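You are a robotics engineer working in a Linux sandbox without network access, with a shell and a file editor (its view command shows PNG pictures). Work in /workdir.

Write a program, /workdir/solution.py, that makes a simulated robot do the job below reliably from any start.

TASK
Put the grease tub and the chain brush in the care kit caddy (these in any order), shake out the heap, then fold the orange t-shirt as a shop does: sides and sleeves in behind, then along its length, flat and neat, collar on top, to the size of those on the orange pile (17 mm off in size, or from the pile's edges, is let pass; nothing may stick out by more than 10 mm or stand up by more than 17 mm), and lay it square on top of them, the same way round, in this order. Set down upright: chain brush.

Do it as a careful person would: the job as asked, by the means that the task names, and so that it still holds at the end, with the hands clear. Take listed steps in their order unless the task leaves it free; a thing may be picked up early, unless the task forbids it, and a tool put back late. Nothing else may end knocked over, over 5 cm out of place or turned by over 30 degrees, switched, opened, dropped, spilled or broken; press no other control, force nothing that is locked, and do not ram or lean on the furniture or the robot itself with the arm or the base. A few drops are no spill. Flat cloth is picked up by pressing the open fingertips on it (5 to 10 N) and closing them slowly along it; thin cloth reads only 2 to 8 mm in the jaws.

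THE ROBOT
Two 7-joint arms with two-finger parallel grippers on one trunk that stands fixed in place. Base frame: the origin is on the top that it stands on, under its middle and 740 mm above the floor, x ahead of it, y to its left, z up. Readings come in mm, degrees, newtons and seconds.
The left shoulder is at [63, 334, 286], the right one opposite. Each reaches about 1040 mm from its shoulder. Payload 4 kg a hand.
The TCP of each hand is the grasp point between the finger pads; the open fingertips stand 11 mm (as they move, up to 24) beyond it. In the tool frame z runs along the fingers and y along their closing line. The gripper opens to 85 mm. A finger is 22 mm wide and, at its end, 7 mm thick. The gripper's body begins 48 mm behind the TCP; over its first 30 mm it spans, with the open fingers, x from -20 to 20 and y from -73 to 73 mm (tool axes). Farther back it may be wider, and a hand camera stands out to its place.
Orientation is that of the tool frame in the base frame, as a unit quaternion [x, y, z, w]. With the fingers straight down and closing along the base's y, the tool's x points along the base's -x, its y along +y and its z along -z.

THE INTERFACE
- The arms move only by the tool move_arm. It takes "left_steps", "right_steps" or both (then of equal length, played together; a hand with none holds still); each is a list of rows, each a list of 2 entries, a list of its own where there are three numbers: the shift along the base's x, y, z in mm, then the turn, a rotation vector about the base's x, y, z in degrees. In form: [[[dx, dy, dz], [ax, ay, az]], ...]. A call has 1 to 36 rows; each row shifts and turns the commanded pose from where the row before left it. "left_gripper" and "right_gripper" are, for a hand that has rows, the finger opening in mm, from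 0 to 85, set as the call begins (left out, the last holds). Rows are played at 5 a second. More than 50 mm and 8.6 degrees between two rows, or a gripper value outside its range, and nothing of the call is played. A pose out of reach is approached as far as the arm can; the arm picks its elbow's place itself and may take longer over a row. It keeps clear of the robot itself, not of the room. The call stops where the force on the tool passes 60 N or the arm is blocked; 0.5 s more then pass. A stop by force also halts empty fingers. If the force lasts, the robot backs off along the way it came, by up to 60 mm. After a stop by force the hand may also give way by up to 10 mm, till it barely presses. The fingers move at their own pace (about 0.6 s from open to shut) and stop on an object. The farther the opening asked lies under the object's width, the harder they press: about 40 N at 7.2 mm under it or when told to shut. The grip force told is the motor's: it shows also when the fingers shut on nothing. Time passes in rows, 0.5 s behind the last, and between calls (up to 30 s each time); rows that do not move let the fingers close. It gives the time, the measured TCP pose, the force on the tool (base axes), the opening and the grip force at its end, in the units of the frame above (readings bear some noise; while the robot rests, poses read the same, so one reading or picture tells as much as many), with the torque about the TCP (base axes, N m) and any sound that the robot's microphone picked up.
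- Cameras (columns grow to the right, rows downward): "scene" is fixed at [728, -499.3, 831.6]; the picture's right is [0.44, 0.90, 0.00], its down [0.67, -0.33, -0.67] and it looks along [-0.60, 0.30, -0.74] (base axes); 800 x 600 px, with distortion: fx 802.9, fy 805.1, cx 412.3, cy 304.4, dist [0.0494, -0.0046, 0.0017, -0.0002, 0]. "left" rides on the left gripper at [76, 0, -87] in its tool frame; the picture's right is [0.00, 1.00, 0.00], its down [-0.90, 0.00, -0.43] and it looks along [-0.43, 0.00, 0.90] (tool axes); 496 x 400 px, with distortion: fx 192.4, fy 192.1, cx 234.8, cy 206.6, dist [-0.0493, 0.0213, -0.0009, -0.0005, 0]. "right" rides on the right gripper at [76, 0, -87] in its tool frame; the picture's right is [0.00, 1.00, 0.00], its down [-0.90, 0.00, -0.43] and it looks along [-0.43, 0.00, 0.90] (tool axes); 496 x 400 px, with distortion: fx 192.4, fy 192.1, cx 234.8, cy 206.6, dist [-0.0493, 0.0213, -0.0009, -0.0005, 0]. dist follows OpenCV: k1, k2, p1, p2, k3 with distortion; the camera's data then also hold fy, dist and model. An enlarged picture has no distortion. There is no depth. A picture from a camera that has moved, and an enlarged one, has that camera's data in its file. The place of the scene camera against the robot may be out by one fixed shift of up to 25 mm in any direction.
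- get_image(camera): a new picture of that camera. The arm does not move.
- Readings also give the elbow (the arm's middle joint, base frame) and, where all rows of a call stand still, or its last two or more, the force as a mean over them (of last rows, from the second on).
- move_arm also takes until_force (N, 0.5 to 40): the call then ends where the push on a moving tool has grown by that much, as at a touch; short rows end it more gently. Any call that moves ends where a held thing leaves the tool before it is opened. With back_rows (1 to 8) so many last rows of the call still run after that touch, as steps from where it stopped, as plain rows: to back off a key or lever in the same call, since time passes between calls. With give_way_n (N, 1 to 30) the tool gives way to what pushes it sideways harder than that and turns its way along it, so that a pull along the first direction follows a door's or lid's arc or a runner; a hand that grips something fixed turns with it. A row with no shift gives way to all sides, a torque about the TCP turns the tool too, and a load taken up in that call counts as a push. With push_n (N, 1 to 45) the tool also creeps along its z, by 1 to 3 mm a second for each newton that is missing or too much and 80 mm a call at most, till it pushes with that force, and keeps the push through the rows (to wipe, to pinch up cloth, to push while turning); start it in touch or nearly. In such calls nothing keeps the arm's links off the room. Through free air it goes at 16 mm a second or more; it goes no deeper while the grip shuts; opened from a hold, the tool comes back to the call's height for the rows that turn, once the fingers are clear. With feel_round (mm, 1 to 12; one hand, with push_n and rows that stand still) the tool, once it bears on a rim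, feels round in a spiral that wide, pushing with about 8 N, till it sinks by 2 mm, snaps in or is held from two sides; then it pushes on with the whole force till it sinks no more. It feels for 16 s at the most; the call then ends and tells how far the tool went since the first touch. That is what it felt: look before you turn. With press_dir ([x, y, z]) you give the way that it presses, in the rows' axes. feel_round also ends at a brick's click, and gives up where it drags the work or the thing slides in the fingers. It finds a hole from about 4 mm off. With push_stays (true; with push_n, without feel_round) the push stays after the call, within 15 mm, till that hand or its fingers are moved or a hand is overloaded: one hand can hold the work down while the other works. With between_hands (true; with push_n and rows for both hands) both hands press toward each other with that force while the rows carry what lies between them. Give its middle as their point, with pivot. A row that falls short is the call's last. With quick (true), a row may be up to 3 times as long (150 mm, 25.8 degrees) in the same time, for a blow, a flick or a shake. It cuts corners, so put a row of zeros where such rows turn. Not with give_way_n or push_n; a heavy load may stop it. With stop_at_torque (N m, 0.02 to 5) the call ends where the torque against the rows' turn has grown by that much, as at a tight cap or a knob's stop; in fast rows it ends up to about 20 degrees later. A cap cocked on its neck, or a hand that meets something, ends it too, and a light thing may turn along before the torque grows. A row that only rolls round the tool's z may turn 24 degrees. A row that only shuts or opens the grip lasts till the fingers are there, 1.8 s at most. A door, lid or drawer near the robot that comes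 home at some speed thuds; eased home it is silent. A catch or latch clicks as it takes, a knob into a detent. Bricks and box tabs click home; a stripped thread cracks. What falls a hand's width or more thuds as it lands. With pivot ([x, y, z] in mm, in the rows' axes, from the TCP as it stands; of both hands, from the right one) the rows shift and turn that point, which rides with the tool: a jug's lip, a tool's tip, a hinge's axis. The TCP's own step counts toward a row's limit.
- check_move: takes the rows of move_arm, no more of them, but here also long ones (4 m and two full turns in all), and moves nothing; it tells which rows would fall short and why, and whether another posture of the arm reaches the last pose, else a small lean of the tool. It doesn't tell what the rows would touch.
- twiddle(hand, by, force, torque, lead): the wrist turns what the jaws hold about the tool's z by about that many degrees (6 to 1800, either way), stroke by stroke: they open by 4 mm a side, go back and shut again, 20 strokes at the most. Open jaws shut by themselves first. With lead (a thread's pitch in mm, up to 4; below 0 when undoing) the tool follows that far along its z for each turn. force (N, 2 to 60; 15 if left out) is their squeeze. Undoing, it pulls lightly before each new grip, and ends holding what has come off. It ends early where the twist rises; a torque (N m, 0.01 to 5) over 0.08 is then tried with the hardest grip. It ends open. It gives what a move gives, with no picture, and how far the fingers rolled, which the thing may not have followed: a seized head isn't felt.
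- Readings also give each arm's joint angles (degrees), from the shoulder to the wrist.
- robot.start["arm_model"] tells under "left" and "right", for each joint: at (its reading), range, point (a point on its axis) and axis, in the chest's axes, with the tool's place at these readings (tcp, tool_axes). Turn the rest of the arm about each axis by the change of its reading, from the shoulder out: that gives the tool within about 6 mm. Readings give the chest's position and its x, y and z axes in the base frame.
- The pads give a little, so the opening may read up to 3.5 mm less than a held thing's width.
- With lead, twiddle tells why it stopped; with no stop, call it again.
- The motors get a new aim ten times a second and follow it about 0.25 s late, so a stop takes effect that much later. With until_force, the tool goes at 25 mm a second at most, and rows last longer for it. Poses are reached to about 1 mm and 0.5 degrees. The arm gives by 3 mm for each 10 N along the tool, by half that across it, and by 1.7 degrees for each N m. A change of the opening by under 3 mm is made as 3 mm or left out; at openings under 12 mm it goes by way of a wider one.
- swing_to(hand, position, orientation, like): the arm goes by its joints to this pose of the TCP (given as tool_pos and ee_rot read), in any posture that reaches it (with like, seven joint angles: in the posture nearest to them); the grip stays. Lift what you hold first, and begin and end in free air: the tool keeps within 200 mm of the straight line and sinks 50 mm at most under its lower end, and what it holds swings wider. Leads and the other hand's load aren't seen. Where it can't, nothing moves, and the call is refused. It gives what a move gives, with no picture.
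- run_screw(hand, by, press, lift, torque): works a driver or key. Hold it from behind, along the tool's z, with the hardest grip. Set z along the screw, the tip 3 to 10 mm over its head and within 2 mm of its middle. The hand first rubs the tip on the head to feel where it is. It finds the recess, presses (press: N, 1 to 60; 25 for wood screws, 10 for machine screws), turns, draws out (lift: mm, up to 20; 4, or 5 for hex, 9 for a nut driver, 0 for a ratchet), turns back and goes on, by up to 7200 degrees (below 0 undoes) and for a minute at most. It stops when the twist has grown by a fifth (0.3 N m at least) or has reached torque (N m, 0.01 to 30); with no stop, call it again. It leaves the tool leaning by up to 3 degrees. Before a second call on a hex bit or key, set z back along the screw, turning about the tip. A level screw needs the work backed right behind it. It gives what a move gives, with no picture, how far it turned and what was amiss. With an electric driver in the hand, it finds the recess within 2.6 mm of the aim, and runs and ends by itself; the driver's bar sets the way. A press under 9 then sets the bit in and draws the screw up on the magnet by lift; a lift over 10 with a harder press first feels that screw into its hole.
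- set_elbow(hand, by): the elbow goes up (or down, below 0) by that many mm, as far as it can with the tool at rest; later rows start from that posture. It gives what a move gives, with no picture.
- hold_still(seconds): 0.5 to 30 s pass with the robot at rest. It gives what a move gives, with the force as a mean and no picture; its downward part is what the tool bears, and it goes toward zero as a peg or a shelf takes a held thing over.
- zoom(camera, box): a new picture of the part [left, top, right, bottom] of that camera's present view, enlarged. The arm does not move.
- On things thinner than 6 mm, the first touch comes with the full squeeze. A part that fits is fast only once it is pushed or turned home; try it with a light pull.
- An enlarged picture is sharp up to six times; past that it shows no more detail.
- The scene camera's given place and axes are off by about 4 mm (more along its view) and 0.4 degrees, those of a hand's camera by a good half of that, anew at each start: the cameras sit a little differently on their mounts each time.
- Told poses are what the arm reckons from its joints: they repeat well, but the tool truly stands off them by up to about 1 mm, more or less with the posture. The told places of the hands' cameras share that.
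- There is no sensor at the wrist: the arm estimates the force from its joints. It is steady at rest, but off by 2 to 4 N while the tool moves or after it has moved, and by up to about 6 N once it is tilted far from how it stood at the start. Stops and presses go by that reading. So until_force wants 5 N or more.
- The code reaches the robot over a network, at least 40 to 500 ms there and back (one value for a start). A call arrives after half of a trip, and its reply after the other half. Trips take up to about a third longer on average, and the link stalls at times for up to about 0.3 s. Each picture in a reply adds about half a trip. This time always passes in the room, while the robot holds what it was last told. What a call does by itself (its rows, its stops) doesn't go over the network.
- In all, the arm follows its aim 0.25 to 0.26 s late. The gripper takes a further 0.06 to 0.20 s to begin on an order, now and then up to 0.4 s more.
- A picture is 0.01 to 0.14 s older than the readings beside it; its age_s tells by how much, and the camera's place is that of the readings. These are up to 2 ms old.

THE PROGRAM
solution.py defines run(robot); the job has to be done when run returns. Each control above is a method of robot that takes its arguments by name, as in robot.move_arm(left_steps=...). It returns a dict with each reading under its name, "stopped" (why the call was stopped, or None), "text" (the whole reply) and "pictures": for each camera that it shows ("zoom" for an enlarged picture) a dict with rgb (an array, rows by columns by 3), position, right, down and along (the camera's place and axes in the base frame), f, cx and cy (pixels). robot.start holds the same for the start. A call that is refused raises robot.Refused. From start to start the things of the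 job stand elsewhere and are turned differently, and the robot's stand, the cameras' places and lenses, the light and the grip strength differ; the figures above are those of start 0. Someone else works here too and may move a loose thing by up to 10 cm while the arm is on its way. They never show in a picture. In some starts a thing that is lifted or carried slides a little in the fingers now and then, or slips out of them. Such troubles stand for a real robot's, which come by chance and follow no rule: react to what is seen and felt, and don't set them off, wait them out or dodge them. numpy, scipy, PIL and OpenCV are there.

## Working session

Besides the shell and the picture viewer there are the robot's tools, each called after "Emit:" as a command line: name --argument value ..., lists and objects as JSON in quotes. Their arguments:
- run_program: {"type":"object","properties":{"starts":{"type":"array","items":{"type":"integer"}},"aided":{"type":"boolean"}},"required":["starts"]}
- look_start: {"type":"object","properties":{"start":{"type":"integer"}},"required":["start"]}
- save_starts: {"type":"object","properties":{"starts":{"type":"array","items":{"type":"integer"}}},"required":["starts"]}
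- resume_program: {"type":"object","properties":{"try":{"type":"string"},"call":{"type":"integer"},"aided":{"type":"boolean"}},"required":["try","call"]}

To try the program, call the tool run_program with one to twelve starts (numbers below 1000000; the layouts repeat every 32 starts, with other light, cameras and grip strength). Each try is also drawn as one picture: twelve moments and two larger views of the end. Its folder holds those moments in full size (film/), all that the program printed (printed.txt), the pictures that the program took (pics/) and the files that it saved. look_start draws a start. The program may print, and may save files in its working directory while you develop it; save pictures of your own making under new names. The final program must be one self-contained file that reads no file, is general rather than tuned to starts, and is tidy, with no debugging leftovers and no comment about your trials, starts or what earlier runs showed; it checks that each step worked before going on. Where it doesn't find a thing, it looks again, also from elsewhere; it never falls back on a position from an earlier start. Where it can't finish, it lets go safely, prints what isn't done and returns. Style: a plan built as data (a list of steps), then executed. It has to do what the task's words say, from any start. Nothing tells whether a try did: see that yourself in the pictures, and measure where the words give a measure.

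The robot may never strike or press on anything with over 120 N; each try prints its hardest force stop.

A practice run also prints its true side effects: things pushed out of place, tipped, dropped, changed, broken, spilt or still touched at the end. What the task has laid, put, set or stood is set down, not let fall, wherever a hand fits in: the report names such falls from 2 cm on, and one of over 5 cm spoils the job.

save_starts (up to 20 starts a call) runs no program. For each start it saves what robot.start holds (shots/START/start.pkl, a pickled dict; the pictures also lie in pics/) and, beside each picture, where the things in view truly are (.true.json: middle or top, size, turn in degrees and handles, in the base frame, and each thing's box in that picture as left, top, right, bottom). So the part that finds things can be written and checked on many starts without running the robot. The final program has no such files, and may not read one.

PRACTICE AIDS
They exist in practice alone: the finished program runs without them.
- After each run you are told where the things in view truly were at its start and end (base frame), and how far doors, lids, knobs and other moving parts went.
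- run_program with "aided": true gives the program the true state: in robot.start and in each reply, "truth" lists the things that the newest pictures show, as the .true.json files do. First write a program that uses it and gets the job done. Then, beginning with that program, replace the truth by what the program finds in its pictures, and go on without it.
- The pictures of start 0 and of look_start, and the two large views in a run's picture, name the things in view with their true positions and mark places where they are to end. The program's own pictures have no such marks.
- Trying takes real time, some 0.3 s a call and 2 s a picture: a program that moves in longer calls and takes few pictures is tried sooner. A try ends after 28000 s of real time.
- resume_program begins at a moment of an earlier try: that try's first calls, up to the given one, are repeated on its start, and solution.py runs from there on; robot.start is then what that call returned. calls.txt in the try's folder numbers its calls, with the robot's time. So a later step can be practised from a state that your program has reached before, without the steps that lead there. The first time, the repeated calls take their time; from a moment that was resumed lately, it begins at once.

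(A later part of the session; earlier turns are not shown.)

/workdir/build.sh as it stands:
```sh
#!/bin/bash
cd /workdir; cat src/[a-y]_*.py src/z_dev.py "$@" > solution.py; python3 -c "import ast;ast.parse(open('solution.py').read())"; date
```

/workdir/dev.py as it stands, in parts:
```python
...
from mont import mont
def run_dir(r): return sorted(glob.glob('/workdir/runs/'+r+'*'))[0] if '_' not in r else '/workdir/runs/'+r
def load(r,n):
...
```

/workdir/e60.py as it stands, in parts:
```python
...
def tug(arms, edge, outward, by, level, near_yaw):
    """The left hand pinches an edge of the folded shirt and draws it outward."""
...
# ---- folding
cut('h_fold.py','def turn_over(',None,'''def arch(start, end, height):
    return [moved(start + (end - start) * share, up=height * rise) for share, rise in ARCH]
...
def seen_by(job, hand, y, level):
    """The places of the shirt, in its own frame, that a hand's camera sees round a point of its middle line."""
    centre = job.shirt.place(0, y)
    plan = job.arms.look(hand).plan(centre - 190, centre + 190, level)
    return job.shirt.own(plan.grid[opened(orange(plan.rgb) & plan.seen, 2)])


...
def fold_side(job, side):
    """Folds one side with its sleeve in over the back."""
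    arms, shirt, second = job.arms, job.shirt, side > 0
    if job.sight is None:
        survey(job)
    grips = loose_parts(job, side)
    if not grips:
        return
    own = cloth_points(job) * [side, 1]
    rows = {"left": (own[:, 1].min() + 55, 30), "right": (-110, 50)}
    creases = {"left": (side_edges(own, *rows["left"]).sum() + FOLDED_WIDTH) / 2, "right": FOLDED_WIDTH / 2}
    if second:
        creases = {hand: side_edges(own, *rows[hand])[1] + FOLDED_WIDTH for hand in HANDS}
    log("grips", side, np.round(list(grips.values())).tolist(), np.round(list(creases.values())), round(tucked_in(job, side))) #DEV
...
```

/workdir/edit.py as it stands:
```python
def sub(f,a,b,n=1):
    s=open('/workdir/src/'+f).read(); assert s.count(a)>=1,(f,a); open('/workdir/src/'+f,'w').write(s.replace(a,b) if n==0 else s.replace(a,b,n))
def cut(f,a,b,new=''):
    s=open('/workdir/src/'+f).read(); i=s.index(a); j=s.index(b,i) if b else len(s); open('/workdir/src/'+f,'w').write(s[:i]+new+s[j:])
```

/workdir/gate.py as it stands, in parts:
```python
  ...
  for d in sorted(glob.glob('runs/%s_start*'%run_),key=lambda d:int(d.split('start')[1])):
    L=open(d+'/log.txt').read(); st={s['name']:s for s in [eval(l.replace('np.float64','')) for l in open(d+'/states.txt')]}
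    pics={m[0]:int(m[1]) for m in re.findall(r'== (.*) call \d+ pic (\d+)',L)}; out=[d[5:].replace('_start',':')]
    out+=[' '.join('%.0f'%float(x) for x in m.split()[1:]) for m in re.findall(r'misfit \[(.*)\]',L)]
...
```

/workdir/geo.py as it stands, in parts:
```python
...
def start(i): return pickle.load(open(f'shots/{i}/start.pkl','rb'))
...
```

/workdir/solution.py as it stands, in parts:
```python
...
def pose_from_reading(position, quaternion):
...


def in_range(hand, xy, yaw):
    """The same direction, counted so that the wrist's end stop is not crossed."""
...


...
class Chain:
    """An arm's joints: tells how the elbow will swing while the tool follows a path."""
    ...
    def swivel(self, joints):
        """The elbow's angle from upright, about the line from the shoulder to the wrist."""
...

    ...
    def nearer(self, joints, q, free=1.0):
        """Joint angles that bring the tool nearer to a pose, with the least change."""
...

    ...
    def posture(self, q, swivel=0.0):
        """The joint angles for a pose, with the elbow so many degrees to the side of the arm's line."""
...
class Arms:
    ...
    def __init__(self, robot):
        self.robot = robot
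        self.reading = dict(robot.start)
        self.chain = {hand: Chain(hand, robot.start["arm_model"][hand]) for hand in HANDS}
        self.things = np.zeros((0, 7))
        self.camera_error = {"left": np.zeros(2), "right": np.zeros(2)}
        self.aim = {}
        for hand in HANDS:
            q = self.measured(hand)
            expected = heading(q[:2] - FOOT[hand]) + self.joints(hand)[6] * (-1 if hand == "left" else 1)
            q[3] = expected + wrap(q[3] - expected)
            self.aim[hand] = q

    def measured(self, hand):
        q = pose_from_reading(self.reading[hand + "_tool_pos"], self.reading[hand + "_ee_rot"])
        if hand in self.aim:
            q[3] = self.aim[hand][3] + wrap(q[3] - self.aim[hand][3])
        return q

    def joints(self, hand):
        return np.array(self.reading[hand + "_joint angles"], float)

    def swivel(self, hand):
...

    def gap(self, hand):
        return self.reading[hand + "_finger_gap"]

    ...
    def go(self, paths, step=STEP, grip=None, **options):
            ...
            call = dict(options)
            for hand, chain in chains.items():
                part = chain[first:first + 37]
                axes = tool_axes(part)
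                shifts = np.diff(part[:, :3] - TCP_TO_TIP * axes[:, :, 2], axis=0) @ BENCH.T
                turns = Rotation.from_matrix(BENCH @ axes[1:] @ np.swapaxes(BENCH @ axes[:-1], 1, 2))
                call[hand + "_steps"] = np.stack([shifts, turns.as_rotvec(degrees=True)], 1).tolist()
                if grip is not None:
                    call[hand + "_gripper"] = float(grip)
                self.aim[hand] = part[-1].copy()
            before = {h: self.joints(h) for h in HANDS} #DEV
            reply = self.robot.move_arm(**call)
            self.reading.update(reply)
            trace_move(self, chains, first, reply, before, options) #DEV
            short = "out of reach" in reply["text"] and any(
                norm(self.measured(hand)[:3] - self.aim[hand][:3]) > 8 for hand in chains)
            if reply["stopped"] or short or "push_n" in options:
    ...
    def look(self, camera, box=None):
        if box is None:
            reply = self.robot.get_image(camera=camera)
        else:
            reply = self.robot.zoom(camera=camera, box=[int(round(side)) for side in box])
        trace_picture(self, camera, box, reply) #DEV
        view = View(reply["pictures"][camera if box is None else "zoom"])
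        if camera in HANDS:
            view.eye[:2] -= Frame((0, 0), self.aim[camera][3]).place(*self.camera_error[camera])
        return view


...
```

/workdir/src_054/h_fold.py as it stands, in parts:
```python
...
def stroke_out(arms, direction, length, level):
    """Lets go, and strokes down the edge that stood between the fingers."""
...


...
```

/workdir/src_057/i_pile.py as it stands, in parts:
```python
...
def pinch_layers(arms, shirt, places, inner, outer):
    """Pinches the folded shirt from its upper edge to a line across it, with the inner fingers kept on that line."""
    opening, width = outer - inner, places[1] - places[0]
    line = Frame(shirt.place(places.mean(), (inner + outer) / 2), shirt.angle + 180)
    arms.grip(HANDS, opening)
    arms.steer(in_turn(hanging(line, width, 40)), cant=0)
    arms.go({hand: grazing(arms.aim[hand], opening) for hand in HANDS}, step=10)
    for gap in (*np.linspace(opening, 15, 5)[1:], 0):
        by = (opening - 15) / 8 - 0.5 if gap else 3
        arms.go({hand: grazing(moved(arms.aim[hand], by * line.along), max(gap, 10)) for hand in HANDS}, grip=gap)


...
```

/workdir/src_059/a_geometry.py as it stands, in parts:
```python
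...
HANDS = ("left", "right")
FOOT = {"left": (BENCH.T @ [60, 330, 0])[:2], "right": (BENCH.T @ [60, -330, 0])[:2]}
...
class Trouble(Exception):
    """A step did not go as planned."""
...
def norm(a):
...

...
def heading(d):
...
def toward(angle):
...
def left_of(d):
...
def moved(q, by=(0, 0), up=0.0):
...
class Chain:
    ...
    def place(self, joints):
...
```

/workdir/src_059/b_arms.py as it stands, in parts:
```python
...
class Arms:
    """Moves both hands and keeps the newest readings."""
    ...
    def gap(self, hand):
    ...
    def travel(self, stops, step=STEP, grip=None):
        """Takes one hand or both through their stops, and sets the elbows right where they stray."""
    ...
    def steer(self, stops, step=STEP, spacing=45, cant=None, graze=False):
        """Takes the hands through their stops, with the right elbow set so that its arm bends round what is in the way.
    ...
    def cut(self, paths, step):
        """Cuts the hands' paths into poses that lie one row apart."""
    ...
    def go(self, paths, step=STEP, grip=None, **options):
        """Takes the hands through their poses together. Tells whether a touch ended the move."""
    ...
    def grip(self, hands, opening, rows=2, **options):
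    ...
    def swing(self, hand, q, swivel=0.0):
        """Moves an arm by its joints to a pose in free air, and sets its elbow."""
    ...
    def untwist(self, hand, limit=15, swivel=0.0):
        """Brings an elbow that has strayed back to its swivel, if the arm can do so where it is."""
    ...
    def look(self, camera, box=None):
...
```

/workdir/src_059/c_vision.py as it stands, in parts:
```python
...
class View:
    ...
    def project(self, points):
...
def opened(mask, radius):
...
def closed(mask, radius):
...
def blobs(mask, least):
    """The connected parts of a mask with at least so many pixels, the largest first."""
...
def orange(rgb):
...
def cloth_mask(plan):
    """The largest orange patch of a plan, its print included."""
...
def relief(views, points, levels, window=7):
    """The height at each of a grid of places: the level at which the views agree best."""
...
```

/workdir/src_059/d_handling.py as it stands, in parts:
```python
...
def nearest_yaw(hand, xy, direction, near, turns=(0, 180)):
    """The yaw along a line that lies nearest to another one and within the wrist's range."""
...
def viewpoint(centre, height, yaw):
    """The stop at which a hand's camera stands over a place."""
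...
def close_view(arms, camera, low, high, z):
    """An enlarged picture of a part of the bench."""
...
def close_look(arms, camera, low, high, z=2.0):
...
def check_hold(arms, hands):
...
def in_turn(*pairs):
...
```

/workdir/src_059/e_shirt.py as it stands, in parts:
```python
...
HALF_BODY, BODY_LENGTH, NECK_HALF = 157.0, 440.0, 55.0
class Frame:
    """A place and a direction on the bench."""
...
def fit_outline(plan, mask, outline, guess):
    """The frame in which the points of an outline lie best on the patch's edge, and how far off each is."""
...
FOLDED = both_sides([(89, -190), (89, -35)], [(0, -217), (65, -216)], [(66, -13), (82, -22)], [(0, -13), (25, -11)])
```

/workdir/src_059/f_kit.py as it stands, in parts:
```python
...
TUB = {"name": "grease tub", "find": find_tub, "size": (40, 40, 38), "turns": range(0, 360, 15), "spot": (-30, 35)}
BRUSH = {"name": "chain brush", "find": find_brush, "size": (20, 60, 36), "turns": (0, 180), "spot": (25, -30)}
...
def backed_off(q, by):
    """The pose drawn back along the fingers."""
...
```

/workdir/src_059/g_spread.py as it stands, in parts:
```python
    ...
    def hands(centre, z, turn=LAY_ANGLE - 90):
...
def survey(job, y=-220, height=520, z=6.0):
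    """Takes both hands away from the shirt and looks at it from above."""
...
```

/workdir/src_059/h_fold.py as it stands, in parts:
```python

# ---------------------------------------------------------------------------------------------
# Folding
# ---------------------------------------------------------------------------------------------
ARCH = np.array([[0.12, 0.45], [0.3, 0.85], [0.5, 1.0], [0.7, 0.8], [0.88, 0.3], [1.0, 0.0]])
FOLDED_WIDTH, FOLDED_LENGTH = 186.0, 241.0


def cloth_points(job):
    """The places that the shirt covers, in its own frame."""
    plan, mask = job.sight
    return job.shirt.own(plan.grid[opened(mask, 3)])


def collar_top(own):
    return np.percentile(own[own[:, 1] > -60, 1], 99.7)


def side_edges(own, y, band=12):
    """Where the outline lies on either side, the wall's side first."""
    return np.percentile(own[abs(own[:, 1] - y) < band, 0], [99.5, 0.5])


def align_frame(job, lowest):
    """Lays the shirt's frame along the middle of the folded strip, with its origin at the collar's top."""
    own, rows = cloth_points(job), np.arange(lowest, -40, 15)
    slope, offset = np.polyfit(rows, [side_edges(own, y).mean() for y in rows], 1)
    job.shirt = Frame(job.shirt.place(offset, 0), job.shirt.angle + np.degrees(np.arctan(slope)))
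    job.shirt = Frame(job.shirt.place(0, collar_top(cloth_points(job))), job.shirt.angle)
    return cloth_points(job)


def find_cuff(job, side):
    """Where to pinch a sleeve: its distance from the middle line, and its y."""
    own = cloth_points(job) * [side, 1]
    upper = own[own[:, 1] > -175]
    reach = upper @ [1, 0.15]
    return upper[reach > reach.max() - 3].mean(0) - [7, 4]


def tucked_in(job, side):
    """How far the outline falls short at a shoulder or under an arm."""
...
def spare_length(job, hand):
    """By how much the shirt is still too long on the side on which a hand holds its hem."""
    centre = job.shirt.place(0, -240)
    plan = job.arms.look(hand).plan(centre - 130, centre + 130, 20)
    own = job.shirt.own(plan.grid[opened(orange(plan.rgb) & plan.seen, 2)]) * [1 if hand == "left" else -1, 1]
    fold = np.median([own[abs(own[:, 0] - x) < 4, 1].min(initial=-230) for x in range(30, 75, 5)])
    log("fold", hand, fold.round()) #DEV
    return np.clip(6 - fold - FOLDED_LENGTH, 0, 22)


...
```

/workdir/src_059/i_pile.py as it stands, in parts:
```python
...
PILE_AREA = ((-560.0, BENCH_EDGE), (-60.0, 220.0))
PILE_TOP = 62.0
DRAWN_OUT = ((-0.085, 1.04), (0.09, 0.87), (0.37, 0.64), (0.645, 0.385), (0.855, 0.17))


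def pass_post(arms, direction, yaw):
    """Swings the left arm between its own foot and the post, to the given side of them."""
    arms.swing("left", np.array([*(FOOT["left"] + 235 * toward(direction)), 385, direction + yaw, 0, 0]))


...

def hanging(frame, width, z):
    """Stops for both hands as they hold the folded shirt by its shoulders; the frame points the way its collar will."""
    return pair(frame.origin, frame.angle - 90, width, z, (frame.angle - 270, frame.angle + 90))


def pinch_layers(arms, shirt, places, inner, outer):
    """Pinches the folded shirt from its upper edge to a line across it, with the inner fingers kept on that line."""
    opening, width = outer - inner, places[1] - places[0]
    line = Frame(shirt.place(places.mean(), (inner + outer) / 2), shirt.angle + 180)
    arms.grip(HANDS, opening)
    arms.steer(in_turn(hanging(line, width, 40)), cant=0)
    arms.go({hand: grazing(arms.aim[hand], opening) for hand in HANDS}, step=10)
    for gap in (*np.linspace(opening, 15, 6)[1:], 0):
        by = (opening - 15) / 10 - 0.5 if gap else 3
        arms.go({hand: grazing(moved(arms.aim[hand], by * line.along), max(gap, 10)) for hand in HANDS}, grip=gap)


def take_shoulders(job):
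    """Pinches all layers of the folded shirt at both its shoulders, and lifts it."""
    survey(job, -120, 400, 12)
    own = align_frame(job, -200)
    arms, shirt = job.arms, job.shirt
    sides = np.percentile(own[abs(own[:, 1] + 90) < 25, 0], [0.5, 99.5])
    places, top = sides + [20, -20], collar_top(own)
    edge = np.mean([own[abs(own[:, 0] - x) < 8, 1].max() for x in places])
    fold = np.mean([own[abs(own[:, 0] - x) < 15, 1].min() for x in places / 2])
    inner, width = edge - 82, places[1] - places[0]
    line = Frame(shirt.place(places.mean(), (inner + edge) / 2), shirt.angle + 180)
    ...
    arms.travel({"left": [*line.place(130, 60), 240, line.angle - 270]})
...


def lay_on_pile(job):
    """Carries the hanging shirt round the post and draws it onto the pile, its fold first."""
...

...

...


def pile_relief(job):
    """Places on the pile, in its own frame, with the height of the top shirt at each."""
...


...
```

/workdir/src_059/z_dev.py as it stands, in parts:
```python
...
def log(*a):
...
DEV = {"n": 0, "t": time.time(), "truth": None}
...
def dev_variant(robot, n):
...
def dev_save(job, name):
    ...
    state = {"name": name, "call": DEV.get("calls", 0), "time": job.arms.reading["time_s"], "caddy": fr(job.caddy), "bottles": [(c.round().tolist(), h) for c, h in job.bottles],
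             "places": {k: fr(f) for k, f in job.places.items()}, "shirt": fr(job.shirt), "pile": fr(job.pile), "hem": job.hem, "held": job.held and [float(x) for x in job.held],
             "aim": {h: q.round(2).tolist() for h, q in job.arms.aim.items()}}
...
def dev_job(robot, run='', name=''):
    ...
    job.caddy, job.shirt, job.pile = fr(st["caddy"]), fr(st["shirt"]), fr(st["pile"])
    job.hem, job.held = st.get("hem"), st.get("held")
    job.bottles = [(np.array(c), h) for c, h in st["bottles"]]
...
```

```bash
cd /workdir && cat >> e60.py <<'E'
sub('h_fold.py','''    return np.percentile(own[abs(own[:, 1] - y) < band, 0], [99.5, 0.5])
''','''    row = own[abs(own[:, 1] - y) < band, 0]
    if not len(row):
        raise Spoilt("the shirt's outline is not where it should be")
    return np.percentile(row, [99.5, 0.5])
''')
sub('h_fold.py','''    return job.shirt.own(plan.grid[opened(orange(plan.rgb) & plan.seen, 2)])
''','''    own = job.shirt.own(plan.grid[opened(orange(plan.rgb) & plan.seen, 2)])
    return own[abs(own[:, 0]) < HALF_BODY]
''')
sub('h_fold.py','''    """The places that the shirt covers, in its own frame."""
    plan, mask = job.sight
''','''    """The places that the shirt covers, in its own frame."""
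    plan, mask = job.sight or survey(job)
''')
sub('h_fold.py','''    if job.sight is None:
        survey(job)
''','',0)
cut('i_pile.py','def pass_post(','def hanging(','''def round_post(arms, to_pile):
    """Swings the left arm between its own foot and the post, to the pile's side of them or back."""
    here, there = (-20, -100) if to_pile else (-100, -20)
    if (heading(arms.aim["left"][:2] - FOOT["left"]) < -60) != to_pile:
        arms.travel({"left": [*(FOOT["left"] + 235 * toward(here)), 385, here - 20]})
        arms.swing("left", np.array([*(FOOT["left"] + 235 * toward(there)), 385, there - 20, 0, 0]))


def find_pile(job):
    """Finds the top shirt of the orange pile, and the way its collar points."""
    arms = job.arms
    round_post(arms, True)
    centre = find_cloth(arms, "left", [viewpoint(place, 480, -120) for place in PILE_VIEWS], PILE_AREA, PILE_TOP - 10)
    for height, yaw in ((420, -120), (440, -100), (400, -140)):
        arms.travel({"left": viewpoint(centre, height, yaw)})
        plan = close_look(arms, "left", centre - 190, centre + 190, PILE_TOP - 10)
        mask = cloth_mask(plan)
        centre = plan.grid[mask].mean(0)
        fits = [fit_outline(plan, mask, FOLDED, Frame(centre + 113 * toward(angle), angle)) for angle in (60, 90, 120)]
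        job.pile, misfit = min(fits, key=lambda fit: np.abs(fit[1]).mean())
        log("pile", job.pile.origin.round(), round(job.pile.angle, 1), np.abs(misfit).mean().round(1)) #DEV
        if np.abs(misfit).mean() < 6:
            round_post(arms, False)
            return
    raise Trouble("the pile's outline is not clear")


def clear_bottles(job):
    """Draws the folded shirt back by its fold, where a bottle leaves no room for a hand at its shoulders."""
    for _ in range(2):
        survey(job, -120, 400, 12)
        own = align_frame(job, -200)
        bottles = [job.shirt.own(centre) for centre, height in job.bottles if height > 50]
        room = min([y + 0.5 * max(abs(abs(x) - 72) - 25, 0) for x, y in bottles if y > -30], default=np.inf)
        log("room", np.round(room)) #DEV
        if room > 36:
            return
        fold = job.shirt.place(0, own[abs(own[:, 0]) < 12, 1].min())
        tug(job.arms, fold, -job.shirt.along, min(56 - room, 35), 0, -100)
        job.sight = None


''')
sub('i_pile.py','PILE_TOP = 62.0\n','PILE_VIEWS = ((-270, -30), (-350, -60), (-240, -110))\nPILE_SIZE, PILE_TOP, PILE_MIDDLE = np.array([189.0, 229.0]), 62.0, np.array([0.0, -108.0])\n')
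sub('i_pile.py','''    for gap in (*np.linspace(opening, 15, 6)[1:], 0):
        by = (opening - 15) / 10 - 0.5 if gap else 3
''','''    for gap in (*np.linspace(opening, 15, 5)[1:], 0):
        by = (opening - 15) / 8 - 0.5 if gap else 3
''')
cut('i_pile.py','def take_shoulders(','def lay_on_pile(','''def hangs_below(arms, frame, level):
    """Whether cloth hangs down past a level, between the hands."""
    view = arms.look("scene")
    x, z = np.meshgrid(np.arange(-110.0, 110, 2), np.arange(0.0, 300, 2))
    pixels = view.project(np.dstack([frame.place(x, 0), z])).astype(np.float32)
    cloth = opened(orange(cv2.remap(view.rgb, pixels[..., 0], pixels[..., 1], cv2.INTER_LINEAR)), 2)
    log("hangs to", [z[cloth & (abs(x - k) < 15)].min(initial=999) for k in (-60, 0, 60)], "level", round(level)) #DEV
    return np.sum(cloth & (z < level)) > 60


def take_shoulders(job):
    """Pinches all layers of the folded shirt at both its shoulders, and lifts it."""
    own = align_frame(job, -200)
    arms, shirt = job.arms, job.shirt
    sides = side_edges(own, -90, 25)[::-1]
    places, top = sides + [20, -20], collar_top(own)
    edge = np.mean([own[abs(own[:, 0] - x) < 8, 1].max() for x in places])
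    fold = np.mean([own[abs(own[:, 0] - x) < 15, 1].min() for x in places / 2])
    inner, width = max(top - max(75 + 1.5 * (top - fold - 236), 62), edge - 82), places[1] - places[0]
    line = Frame(shirt.place(places.mean(), (inner + edge) / 2), shirt.angle + 180)
    log("shoulders", sides.round(), "top", top.round(), "edge", edge.round(), "L", (top - fold).round(), "inner", (inner - top).round()) #DEV
    arms.travel({"left": [*line.place(130, 60), 240, line.angle - 270]})
    arms.travel({"right": [[400, 120, 260, 130], [*line.place(-110, -20), 220, line.angle + 30]]})
    arms.steer(in_turn(hanging(line, width + 30, 130)))
    pinch_layers(arms, shirt, places, inner, edge + 2)
    log("layers", arms.gap("left"), arms.gap("right")) #DEV
    if min(arms.gap(hand) for hand in HANDS) < 3:
        raise Trouble("a hand has not caught all layers")
    line, reach = Frame(shirt.place(places.mean(), inner + 9), line.angle), inner - fold + 5

    def along_line(*way):
        return in_turn(*[hanging(Frame(line.place(0, y), line.angle), width, z) for y, z in way])

    arms.steer(along_line((15, 55), (50, 120), (105, 175), (155, 240), (160, 320)), step=25)
    check_hold(arms, HANDS)
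    if hangs_below(arms, Frame(line.place(0, 160), line.angle), 320 - reach - 75):
        arms.steer(along_line((250, 400), (310, 380), (310, 330), (190, 220), (60, 90), (-35, 12)), step=25)
        stroke_out(arms, shirt.along, 25, {hand: 12 for hand in HANDS})
        raise Trouble("the hem has dropped from the fingers")
    job.held = width, reach, top - fold - 17


''')
cut('i_pile.py','def pile_relief(',None,'''def top_shirt(job):
    """The places that the laid shirt covers, in the pile's frame, and its height at each."""
    if job.relief is None:
        arms, centre, yaw, views = job.arms, job.pile.place(0, -112), -120, []
        for side in (0, -1, 1):
            arms.travel({"left": viewpoint(centre + side * 70 * left_of(toward(yaw)), 410, yaw)}, grip=60)
            arms.untwist("left")
            views.append(close_view(arms, "left", centre - 150, centre + 150, 80))
        log("PILE", DEV["n"] - 4) #DEV
        x, y = np.meshgrid(np.arange(-125, 125.0), np.arange(-255, 40.0))
        height = relief(views, job.pile.place(x, y), PILE_TOP + np.arange(-4, 62, 1.5)) - PILE_TOP
        height = ndimage.gaussian_filter(height, 3)
        pixels = views[0].project(np.dstack([job.pile.place(x, y), PILE_TOP + np.maximum(height, 8)])).astype(np.float32)
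        colour = closed(orange(cv2.remap(views[0].rgb, pixels[..., 0], pixels[..., 1], cv2.INTER_LINEAR)), 12)
        raised = height > np.where((y > -58) & (abs(x) < 45), 2, 11)
        parts = blobs(opened(ndimage.binary_fill_holes(ndimage.binary_fill_holes(colour) & raised), 4), 20000)
        if not parts:
            raise Trouble("the shirt is not seen on the pile")
        job.relief = np.stack([x, y], -1)[parts[0]], height[parts[0]]
        log("edges", top_edges(job.relief[0]).round().tolist(), "high", job.relief[1].max().round()) #DEV
    return job.relief


def top_edges(own):
    """The laid shirt's lowest x and y, and its highest x and y."""
    sides = np.median([side_edges(own, y, 5) for y in range(-180, -40, 10)], 0)
    fold = np.percentile([own[abs(own[:, 0] - x) < 3, 1].min(initial=0) for x in range(-70, 71, 5)], 20)
    return np.array([[sides[1], fold], [sides[0], own[:, 1].max()]])


def humps(own, height, least):
    """The places that stand up, from the fold to the collar."""
    height, found = height * np.all(np.abs(own - PILE_MIDDLE) < [84, 108], 1), []
    while height.max() > least and len(found) < 7:
        found.append(np.clip(own[np.argmax(height)], PILE_MIDDLE - [74, 98], PILE_MIDDLE + [74, 104]))
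        log("pat", found[-1], height.max().round()) #DEV
        height[norm(own - found[-1]) < 36] = 0
    return sorted(found, key=lambda hump: hump[1])


def press(job, x, way, turn):
    """Leads the left hand's fingertips along a way on the pile, given as y and height, from above and back up."""
    arms, pile = job.arms, job.pile
    spot = pile.place(x, way[0][0])
    yaw = nearest_yaw("left", spot, pile.angle + turn, -130 - 0.67 * turn)
    arms.travel({"left": [*spot, PILE_TOP + 70, yaw]}, grip=22)
    top = arms.plan({"left": [[*spot, PILE_TOP + 9, yaw]]}, cant=0)["left"][-1]
    path = [moved(top, (y - way[0][0]) * pile.along, z - 9) for y, z in [(way[0][0], 70), *way, (way[-1][0], 70)]]
    arms.go({"left": path}, step=21)
    job.relief = None


def pat_down(job, limits):
    """Presses the places that stand up, once for each of some heights."""
    for least in limits:
        for x, y in humps(*top_shirt(job), least):
            press(job, x, [(y, 9), (y, 9)], 0)


def smooth_collar(job):
    """Strokes both ends of the collar outward."""
    own = top_shirt(job)[0]
    neck = np.mean(top_edges(own)[:, 0])
    for side in (1, -1):
        half = own[abs(side * (own[:, 0] - neck) - 50) < 32]
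        x, y = half[half[:, 1] > half[:, 1].max() - 3].mean(0)
        log("collar", round(x), round(y)) #DEV
        press(job, x, [(y - 34, 40), (y - 24, 20), (y - 14, 14), (y - 4, 13), (y + 4, 13)], 90)


def draw_square(job):
    """Draws the shirt by its fold or by its shoulders, where its ends lie off those of the pile."""
    arms, pile = job.arms, job.pile
    for _ in range(2):
        own = top_shirt(job)[0]
        fold, top = top_edges(own)[:, 1] - PILE_MIDDLE[1]
        spare = min(PILE_SIZE[1] - 8 - (top - fold), 12)
        to_fold, to_collar = (spare + top + fold) / 2, (spare - top - fold) / 2
        log("square", round(fold), round(top), round(to_fold), round(to_collar)) #DEV
        if to_fold > 5:
            edge = pile.place(0, np.median([own[abs(own[:, 0] - x) < 3, 1].min() for x in range(-20, 21, 5)]))
            tug(arms, edge, -pile.along, min(to_fold + 7, 28), PILE_TOP + 5, -190)
            job.relief = None
        if to_collar > 5:
            for x in (-66, 66):
                edge = pile.place(x, own[abs(own[:, 0] - x) < 8, 1].max())
                tug(arms, edge, pile.along, min(to_collar + 6, 24), PILE_TOP + 5, -190)
            job.relief = None


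def check_pile(job):
    """Measures the laid shirt against the pile."""
    own, height = top_shirt(job)
    edges = top_edges(own)
    size, off = edges[1] - edges[0] - PILE_SIZE, np.abs(edges - PILE_MIDDLE) - PILE_SIZE / 2
    if max(np.abs(size).max(), np.abs(off).max()) > 17:
        raise Trouble("it is off by %.0f mm in size and by %.0f mm at an edge" % (np.abs(size).max(), np.abs(off).max()))
    if height.max() > np.median(height) + 17:
        raise Trouble("a part stands up by %.0f mm" % (height.max() - np.median(height)))
''')
open('/workdir/src/y_plan.py','w').write('''

# ---------------------------------------------------------------------------------------------
# The plan. Each step has a name, an action with its arguments, and the step from which the work
# is taken up again if it goes wrong (None where that would not help).
# ---------------------------------------------------------------------------------------------
KIT, HEAP, SIDES = "find the care kit", "open the heap", "fold the first side in"
PLAN = [
    ("check the left hand's camera", check_camera, (), "check the left hand's camera"),
    ("make room for the right hand", make_room, (), "make room for the right hand"),
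    (KIT, look_over_kit, (), KIT),
    ("put the grease tub in the caddy", stow, (TUB,), KIT),
    ("put the chain brush in the caddy", stow, (BRUSH,), KIT),
    (HEAP, open_heap, (), HEAP),
    ("shake the shirt by its sleeves", shake_by_sleeves, (), HEAP),
    ("shake the shirt by its hem", shake_by_hem, (), HEAP),
    ("lay the shirt face down", lay_face_down, (), HEAP),
    ("stretch the sleeves", stretch_sleeves, (), SIDES),
    (SIDES, fold_side, (-1,), SIDES),
    ("fold the second side in", fold_side, (1,), SIDES),
    ("fold the shirt along its length", fold_length, (), SIDES),
    ("find the pile", find_pile, (), "find the pile"),
    ("make room at the shirt's shoulders", clear_bottles, (), SIDES),
    ("lift the folded shirt", take_shoulders, (), SIDES),
    ("lay the shirt on the pile", lay_on_pile, (), None),
    ("pat the shirt flat", pat_down, ((30,),), "pat the shirt flat"),
    ("draw the shirt square", draw_square, (), "smooth the collar"),
    ("smooth the collar", smooth_collar, (), "pat down what still stands up"),
    ("pat down what still stands up", pat_down, ((32, 33, 34),), "pat down what still stands up"),
    ("get the shirt square and flat on the pile", check_pile, (), None),
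]
TRIES = 3


class Job:
    """What is known about the bench."""

    def __init__(self, robot):
        self.arms = Arms(robot)
        self.caddy, self.bottles, self.places = None, [], {}
        self.shirt, self.sight, self.held = None, None, None
        self.pile, self.relief = None, None


def let_go(job):
    """Sets down what the hands hold, opens them and draws them back."""
    arms, job.sight, job.relief = job.arms, None, None
    shut = [hand for hand in HANDS if arms.reading[hand + "_grip_force"] > 5]
    high = {hand: arms.aim[hand] for hand in shut if arms.gap(hand) > 0.6 and arms.aim[hand][2] > 12}
    with contextlib.suppress(Trouble, arms.robot.Refused):
        if any(arms.gap(hand) > 15 for hand in high):
            arms.go({hand: moved(q, up=8 - q[2]) for hand, q in high.items()}, step=5, until_force=7)
        elif high:
            arms.go(arms.plan({hand: [moved(q[:4], up=12 - q[2])] for hand, q in high.items()}), step=10, until_force=9)
    for hand in HANDS:
        with contextlib.suppress(Trouble, arms.robot.Refused):
            if hand in shut:
                arms.grip([hand], min(arms.gap(hand) + 20, 85))
            if arms.aim[hand][2] < 130:
                arms.go({hand: backed_off(arms.aim[hand], 90)}, step=20)


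def run(robot):
    job, names = Job(robot), [step[0] for step in PLAN]
    index, failures = 0, []
    while index < len(PLAN):
        name, action, arguments, again = PLAN[index]
        log("==", name, "call", DEV.get("calls", 0), "pic", DEV["n"]) #DEV
        dev_save(job, name) #DEV
        try:
            action(job, *arguments)
            index += 1
        except (Trouble, robot.Refused, ValueError, IndexError) as trouble:
            print("Could not %s: %s." % (name, trouble))
            log("TROUBLE", repr(trouble), "" if isinstance(trouble, Trouble) else __import__("traceback").format_exc()) #DEV
            let_go(job)
            failures.append(name)
            if again is None or failures.count(name) == TRIES:
                print("Not done: %s." % "; ".join(names[index:]))
                return
            index = names.index(HEAP if isinstance(trouble, Spoilt) and again == SIDES else again)
    print("Done: the tub and the brush are in the caddy, and the folded shirt lies on the pile.")
''')
sub('z_dev.py','"hem": job.hem, ','')
sub('z_dev.py','job.hem, job.held = st.get("hem"), st.get("held")','job.held = st.get("held")')
E
python3 e60.py && cat > ex30.py <<'E'


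_run = run
def run(robot):
    v = dev_variant(robot, 4); DEV["steep"] = (0.85, 1.0)[v % 2]; log("variant", v)
    PLAN[:] = [p for p in PLAN if p[1] is not stow]
    _run(robot)
E
./build.sh ex30.py; cat fakeB.py | head -80
```

```text
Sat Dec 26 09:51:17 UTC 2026
src=open('/workdir/fake.py').read().split("if __name__")[0]; exec(src)
import sys,os
if os.path.exists('/workdir/exB.py'): exec(open('/workdir/exB.py').read())
for i,(u,v,a) in enumerate([(-189,-84,66),(-189,-84,113),(-189,34,66),(-189,34,113),(-376,-84,66),(-376,-84,113),(-376,34,66),(-376,34,113)]): PILES[100+i]=Frame(np.array([u,v])+113*toward(a),a)
for s,p in sorted(PILES.items()):
    if sys.argv[1:] and str(s) not in sys.argv[1:]: continue
    job=J(); M=Frame((140,215),163); st=hanging(M,150,240); job.shirt=M; job.held=(150,151,221)
    job.arms=A=Fake({'left':[*st['left'],*(12*toward(73))],'right':[*st['right'],*(-3*toward(73))]},{'left':0,'right':-40}); job.pile=p; t=time.time(); L=[]
    lay_on_pile.__globals__['shots']=lambda A,*a: L.append([(A.aim[h][4:]@np.c_[p.across,p.along]).round().astype(int).tolist() for h in HANDS])
    A.grip=lambda hs,o,**k: A.g.update({h:o for h in hs}); lay_on_pile(job)
    print(s,p.origin.round(),round(p.angle),A.calls,'%.0fs'%(time.time()-t),str(L).replace(' ',''),str({k:v for k,v in A.worst.items() if v[0]<3}).replace(' ',''))
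```

```bash
cd /workdir && cat > replay.py <<'E'
"replay.py RUN_start [first step]: runs solution.py on a kinematic stand-in that answers with the recorded pictures of the nearest step"
import sys,os,re,glob,pickle,cv2,numpy as np
r='/workdir/runs/'+sys.argv[1]; os.makedirs('/tmp/rp',exist_ok=True); os.chdir('/tmp/rp'); os.system('rm -f /tmp/rp/*')
G={}; exec(compile(open('/workdir/solution.py').read(),'solution.py','exec'),G); globals().update({k:v for k,v in G.items() if not k.startswith('__')})
L=open(r+'/log.txt').read(); steps=[(m[0],int(m[1])) for m in re.findall(r'== (.*) call \d+ pic (\d+)',L)]
P={}
for f in sorted(glob.glob(r+'/p*.pkl')):
    d=pickle.load(open(f,'rb')); d['pic']['rgb']=cv2.imdecode(d['pic']['rgb'],1); P[int(f[-7:-4])]=d
ALIAS={"make room at the shirt's shoulders":"lift the folded shirt","check the left hand's camera":"open the heap"}
class Robot:
    class Refused(Exception): pass
    def __init__(s):
        s.start=pickle.load(open('/workdir/shots/%d/start.pkl'%(int(r.split('start')[1])%32),'rb')); s.r=dict(s.start); s.ch={h:Chain(h,s.start['arm_model'][h]) for h in HANDS}
    def step(s): return [l for l in open('log.txt') if l.startswith('==')][-1][3:].split(' call')[0]
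    def out(s): return {**{k:v for k,v in s.r.items() if k not in('pictures','truth')},'stopped':None,'text':'','time_s':0}
    def pose(s,h): return pose_from_reading(s.r[h+'_tool_pos'],s.r[h+'_ee_rot'])
    def move_arm(s,**k):
        for h in HANDS:
            for d,a in k.get(h+'_steps',[]):
                assert np.linalg.norm(d)<=(150 if k.get('quick') else 50) and np.linalg.norm(a)<=(25.8 if k.get('quick') else 8.6),(d,a)
                s.r[h+'_tool_pos']=np.add(s.r[h+'_tool_pos'],d); s.r[h+'_ee_rot']=(Rotation.from_rotvec(a,degrees=True)*Rotation.from_quat(s.r[h+'_ee_rot'])).as_quat()
                j=np.array(s.r[h+'_joint angles'])
                for _ in range(3): j=s.ch[h].nearer(j,s.pose(h))
                s.r[h+'_joint angles']=j
            if h+'_gripper' in k:
                g=k[h+'_gripper']; assert 0<=g<=85,g; s.r[h+'_finger_gap']=g or (7 if 'lift' in s.step() else 3); s.r[h+'_grip_force']=0 if g else 40
        return s.out()
    def swing_to(s,hand,position,orientation,like):
        s.r.update({hand+'_tool_pos':position,hand+'_ee_rot':orientation,hand+'_joint angles':like}); return s.out()
    def set_elbow(s,hand,by):
        ch=s.ch[hand]; q=s.pose(hand); j=np.array(s.r[hand+'_joint angles']); z=ch.place(j)[2][3,2]+by; sw=ch.swivel(j)
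        q[3]=in_range(hand,q,q[3]); s.r[hand+'_joint angles']=min((ch.posture(q,a*(np.sign(sw) if hand=='left' else -1)) for a in range(0,70,8)),key=lambda j:abs(ch.place(j)[2][3,2]-z)); return s.out()
    def get_image(s,camera,zoom=False):
        name=s.step(); name=name if name in dict(steps) else ALIAS.get(name,name); i=[n for n,_ in steps].index(name) if name in dict(steps) else None
        lo,hi=(steps[i][1],(steps[i+1][1] if i+1<len(steps) else 999)) if i is not None else (steps[-1][1]-6,999)
        at=s.pose(camera)[:3] if camera in HANDS else 0
        c=[n for n in P if lo<n<=hi and (n%1==0)] or [lo]
        n=min(c,key=lambda n:np.linalg.norm(P[n]['aim'][P[n]['camera']][:3]-at)+300*(P[n]['camera']!=camera)+50*((P[n]['pic'].get('dist') is None or not np.any(P[n]['pic']['dist']))!=zoom))
        return {**s.out(),'pictures':{camera:P[n]['pic'],'zoom':P[n]['pic']}}
    def zoom(s,camera,box): return s.get_image(camera,True)
G['run'](Robot())
E
time python3 replay.py 059_start4; grep -vE "^#[0-9]" /tmp/rp/log.txt | cut -c1-150
```

```text
Could not lift the folded shirt: the hem has dropped from the fingers.
Could not lift the folded shirt: the hem has dropped from the fingers.
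Could not lift the folded shirt: the hem has dropped from the fingers.
Not done: lift the folded shirt; lay the shirt on the pile; pat the shirt flat; draw the shirt square; smooth the collar; pat down what still stands up; get the shirt square and flat on the pile.
variant 2
== check the left hand's camera call 0 pic 0
   > 
   > 
   > 
camera error [0. 0.] 1.0
== make room for the right hand call 8 pic 5
   > 
== find the care kit call 9 pic 5
   > 
caddy 0.47
== open the heap call 12 pic 7
   > 
   > 
   > 
   > 
   > 
   > 
   > 
   > 
   > 
   > 
   > 
   > 
   > 
== shake the shirt by its sleeves call 28 pic 10
   > 
   > 
   > 
   > 
   > 
   > 
   > 
   > 
   > 
   > 
== shake the shirt by its hem call 42 pic 12
   > 
hem span 311.04713243189417
   > 
   > 
   > 
   > 
   > 
   > 
== lay the shirt face down call 52 pic 14
   > 
   > 
   > 
   > 
   > 
   > 
   > 
frame [365. 142.] -14.9 misfit [ 2.2  3.9 13.7]
== stretch the sleeves call 61 pic 16
cuffs [[211.0, -118.0], [213.0, -96.0]] slack [6. 4.]
   > 
   > 
   > 
   > 
   > 
   > 
   > 
frame [361. 139.] -15.4 misfit [ 1.1  3.2 13. ]
== fold the first side in call 70 pic 18
grips -1 [[147.0, -404.0], [215.0, -89.0]] [92. 93.] 0
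   > 
   > 
   > 
   > 
   > 
crease -1 left [ 104. -140.] 12.0
crease -1 right [ 104. -156.] 11.0
   > 
   > 
   > 
   > 
crease after -1 [[13.0, -141.0], [11.0, -215.0]]
== fold the second side in call 83 pic 22
grips 1 [[135.0, -400.0], [213.0, -115.0]] [81. 82.] 13
   > 
   > 
   > 
   > 
   > 
crease 1 left [ 84. -93.] 3.0
crease 1 right [ 80. -98.] -2.0
   > 
   > 
   > 
   > 
crease after 1 [[5.0, -93.0], [-1.0, -98.0]]
== fold the shirt along its length call 97 pic 26
grips [[75.0, -414.0], [-72.0, -420.0]] widths [179. 179. 178. 177. 175. 174. 176. 180. 179.]
   > 
   > 
   > 
   > 
   > 
   > 
   > 
   > 
   > 
fold left -263.0 top -15.0
fold right -252.0 top -7.0
   > 
   > 
fold left -263.0 top -15.0
fold right -252.0 top -7.0
   > 
   > 
fold left -263.0 top -15.0
fold right -252.0 top -7.0
   > 
   > 
   > 
   > 
== find the pile call 122 pic 32
   > 
   > 
   > 
pile [-253.   23.] 92.4 1.7
   > 
== make room at the shirt's shoulders call 131 pic 35
   > 
room 43.0
== lift the folded shirt call 134 pic 37
shoulders [-90.  91.] top 0.0 edge -6.0 L 242.0 inner -85.0
   > 
   > 
   > 
   > 
   > 
   > 
   > 
   > 
   > 
   > 
   > 
   > 
layers 7 7
   > 
hangs to [np.float64(0.0), np.float64(0.0), np.float64(0.0)] level 82
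   > 
   > 
   > 
TROUBLE Trouble('the hem has dropped from the fingers') 
   > 
   > 
== fold the first side in call 156 pic 38
   > 
   > 
== fold the second side in call 161 pic 40
grips 1 [[127.0, -423.0], [215.0, -140.0]] [73. 85.] 20
   > 
   > 
   > 
   > 
   > 
crease 1 left [  76. -101.] 3.0
crease 1 right [ 83. -95.] -2.0
   > 
   > 
   > 
   > 
crease after 1 [[5.0, -101.0], [-0.0, -95.0]]
== fold the shirt along its length call 174 pic 44
grips [[75.0, -414.0], [-71.0, -421.0]] widths [179. 179. 178. 177. 175. 174. 176. 180. 179.]
   > 
   > 
   > 
   > 
   > 
   > 
   > 
   > 
fold left -263.0 top -15.0
fold right -253.0 top -7.0
   > 
   > 
fold left -263.0 top -15.0
fold right -253.0 top -7.0
   > 
   > 
fold left -263.0 top -15.0
fold right -253.0 top -7.0
   > 
   > 
   > 
   > 
== find the pile call 196 pic 50
   > 
   > 
   > 
pile [-253.   23.] 92.4 1.7
   > 
== make room at the shirt's shoulders call 205 pic 53
   > 
room 43.0
== lift the folded shirt call 208 pic 55
shoulders [-90.  91.] top 0.0 edge -6.0 L 242.0 inner -85.0
   > 
   > 
   > 
   > 
   > 
   > 
   > 
   > 
   > 
   > 
   > 
   > 
layers 7 7
   > 
hangs to [np.float64(0.0), np.float64(0.0), np.float64(0.0)] level 82
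   > 
   > 
   > 
TROUBLE Trouble('the hem has dropped from the fingers') 
   > 
   > 
== fold the first side in call 230 pic 56
   > 
   > 
== fold the second side in call 235 pic 58
grips 1 [[127.0, -423.0], [215.0, -140.0]] [73. 85.] 20
   > 
   > 
   > 
   > 
   > 
crease 1 left [  76. -101.] 3.0
crease 1 right [ 83. -95.] -2.0
   > 
   > 
   > 
   > 
crease after 1 [[5.0, -101.0], [-0.0, -95.0]]
== fold the shirt along its length call 248 pic 62
grips [[75.0, -414.0], [-71.0, -421.0]] widths [179. 179. 178. 177. 175. 174. 176. 180. 179.]
   > 
   > 
   > 
   > 
   > 
   > 
   > 
   > 
fold left -263.0 top -15.0
fold right -253.0 top -7.0
   > 
   > 
fold left -263.0 top -15.0
fold right -253.0 top -7.0
   > 
   > 
fold left -263.0 top -15.0
fold right -253.0 top -7.0
   > 
   > 
   > 
   > 
== find the pile call 270 pic 68
   > 
   > 
   > 
pile [-253.   23.] 92.4 1.7
   > 
== make room at the shirt's shoulders call 279 pic 71
   > 
room 43.0
== lift the folded shirt call 282 pic 73
shoulders [-90.  91.] top 0.0 edge -6.0 L 242.0 inner -85.0
   > 
   > 
   > 
   > 
   > 
   > 
   > 
   > 
   > 
   > 
   > 
   > 
layers 7 7
   > 
hangs to [np.float64(0.0), np.float64(0.0), np.float64(0.0)] level 82
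   > 
   > 
   > 
TROUBLE Trouble('the hem has dropped from the fingers') 
   > 
   > 
real	0m34.768s
user	0m34.185s
sys	0m0.370s
```

```bash
cd /workdir && sed -i "s/^G\['run'\]/_h=G['hangs_below']; G['hangs_below']=lambda *a:_h(*a) and False\nG['run']/; s/'text':''/'text':'time_s'/" replay.py && python3 replay.py 059_start4; grep -vE "^#[0-9]" /tmp/rp/log.txt | sed -n '/== lay the shirt on/,$p' | cut -c1-150 | tr '\n' ';'; grep -E "TIGHT" /tmp/rp/log.txt | grep -E "\(-[0-9]{2}" | cut -c1-200 | head
```

```text
Could not get the shirt square and flat on the pile: a part stands up by 24 mm.
Not done: get the shirt square and flat on the pile.
== lay the shirt on the pile call 150 pic 38;== pat the shirt flat call 172 pic 38;PILE 40;edges [[-86.0, -219.0], [93.0, -1.0]] high 51.0;pat [-55. -44.] 51.0;pat [ -27. -115.] 44.0;pat [-25. -23.] 38.0;pat [   7. -103.] 38.0;pat [ -60. -100.] 37.0;pat [  -3. -142.] 34.0;pat [ -57. -136.] 32.0;== draw the shirt square call 195 pic 44;PILE 46;edges [[-86.0, -219.0], [93.0, -1.0]] high 51.0;square -111 107 0 4;square -111 107 0 4;== smooth the collar call 204 pic 50;collar 60 -2;collar -35 -22;== pat down what still stands up call 208 pic 50;PILE 52;edges [[-86.0, -219.0], [93.0, -1.0]] high 51.0;pat [-55. -44.] 51.0;pat [ -27. -115.] 44.0;pat [-25. -23.] 38.0;pat [   7. -103.] 38.0;pat [ -60. -100.] 37.0;pat [  -3. -142.] 34.0;PILE 58;edges [[-86.0, -219.0], [93.0, -1.0]] high 51.0;pat [-55. -44.] 51.0;pat [ -27. -115.] 44.0;pat [-25. -23.] 38.0;pat [   7. -103.] 38.0;pat [ -60. -100.] 37.0;pat [  -3. -142.] 34.0;PILE 64;edges [[-86.0, -219.0], [93.0, -1.0]] high 51.0;pat [-55. -44.] 51.0;pat [ -27. -115.] 44.0;pat [-25. -23.] 38.0;pat [   7. -103.] 38.0;pat [ -60. -100.] 37.0;pat [  -3. -142.] 34.0;== get the shirt square and flat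 on the pile call 272 pic 68;PILE 70;edges [[-86.0, -219.0], [93.0, -1.0]] high 51.0;TROUBLE Trouble('a part stands up by 24 mm') ;
```

```bash
cd /workdir && python3 - <<'E'
from edit import *
sub('i_pile.py','spare = min(PILE_SIZE[1] - 8 - (top - fold), 12)','spare = np.clip(PILE_SIZE[1] - 8 - (top - fold), 0, 12)')
E
./build.sh ex30.py; cp -r src src_060
```

```text
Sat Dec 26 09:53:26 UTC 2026
```

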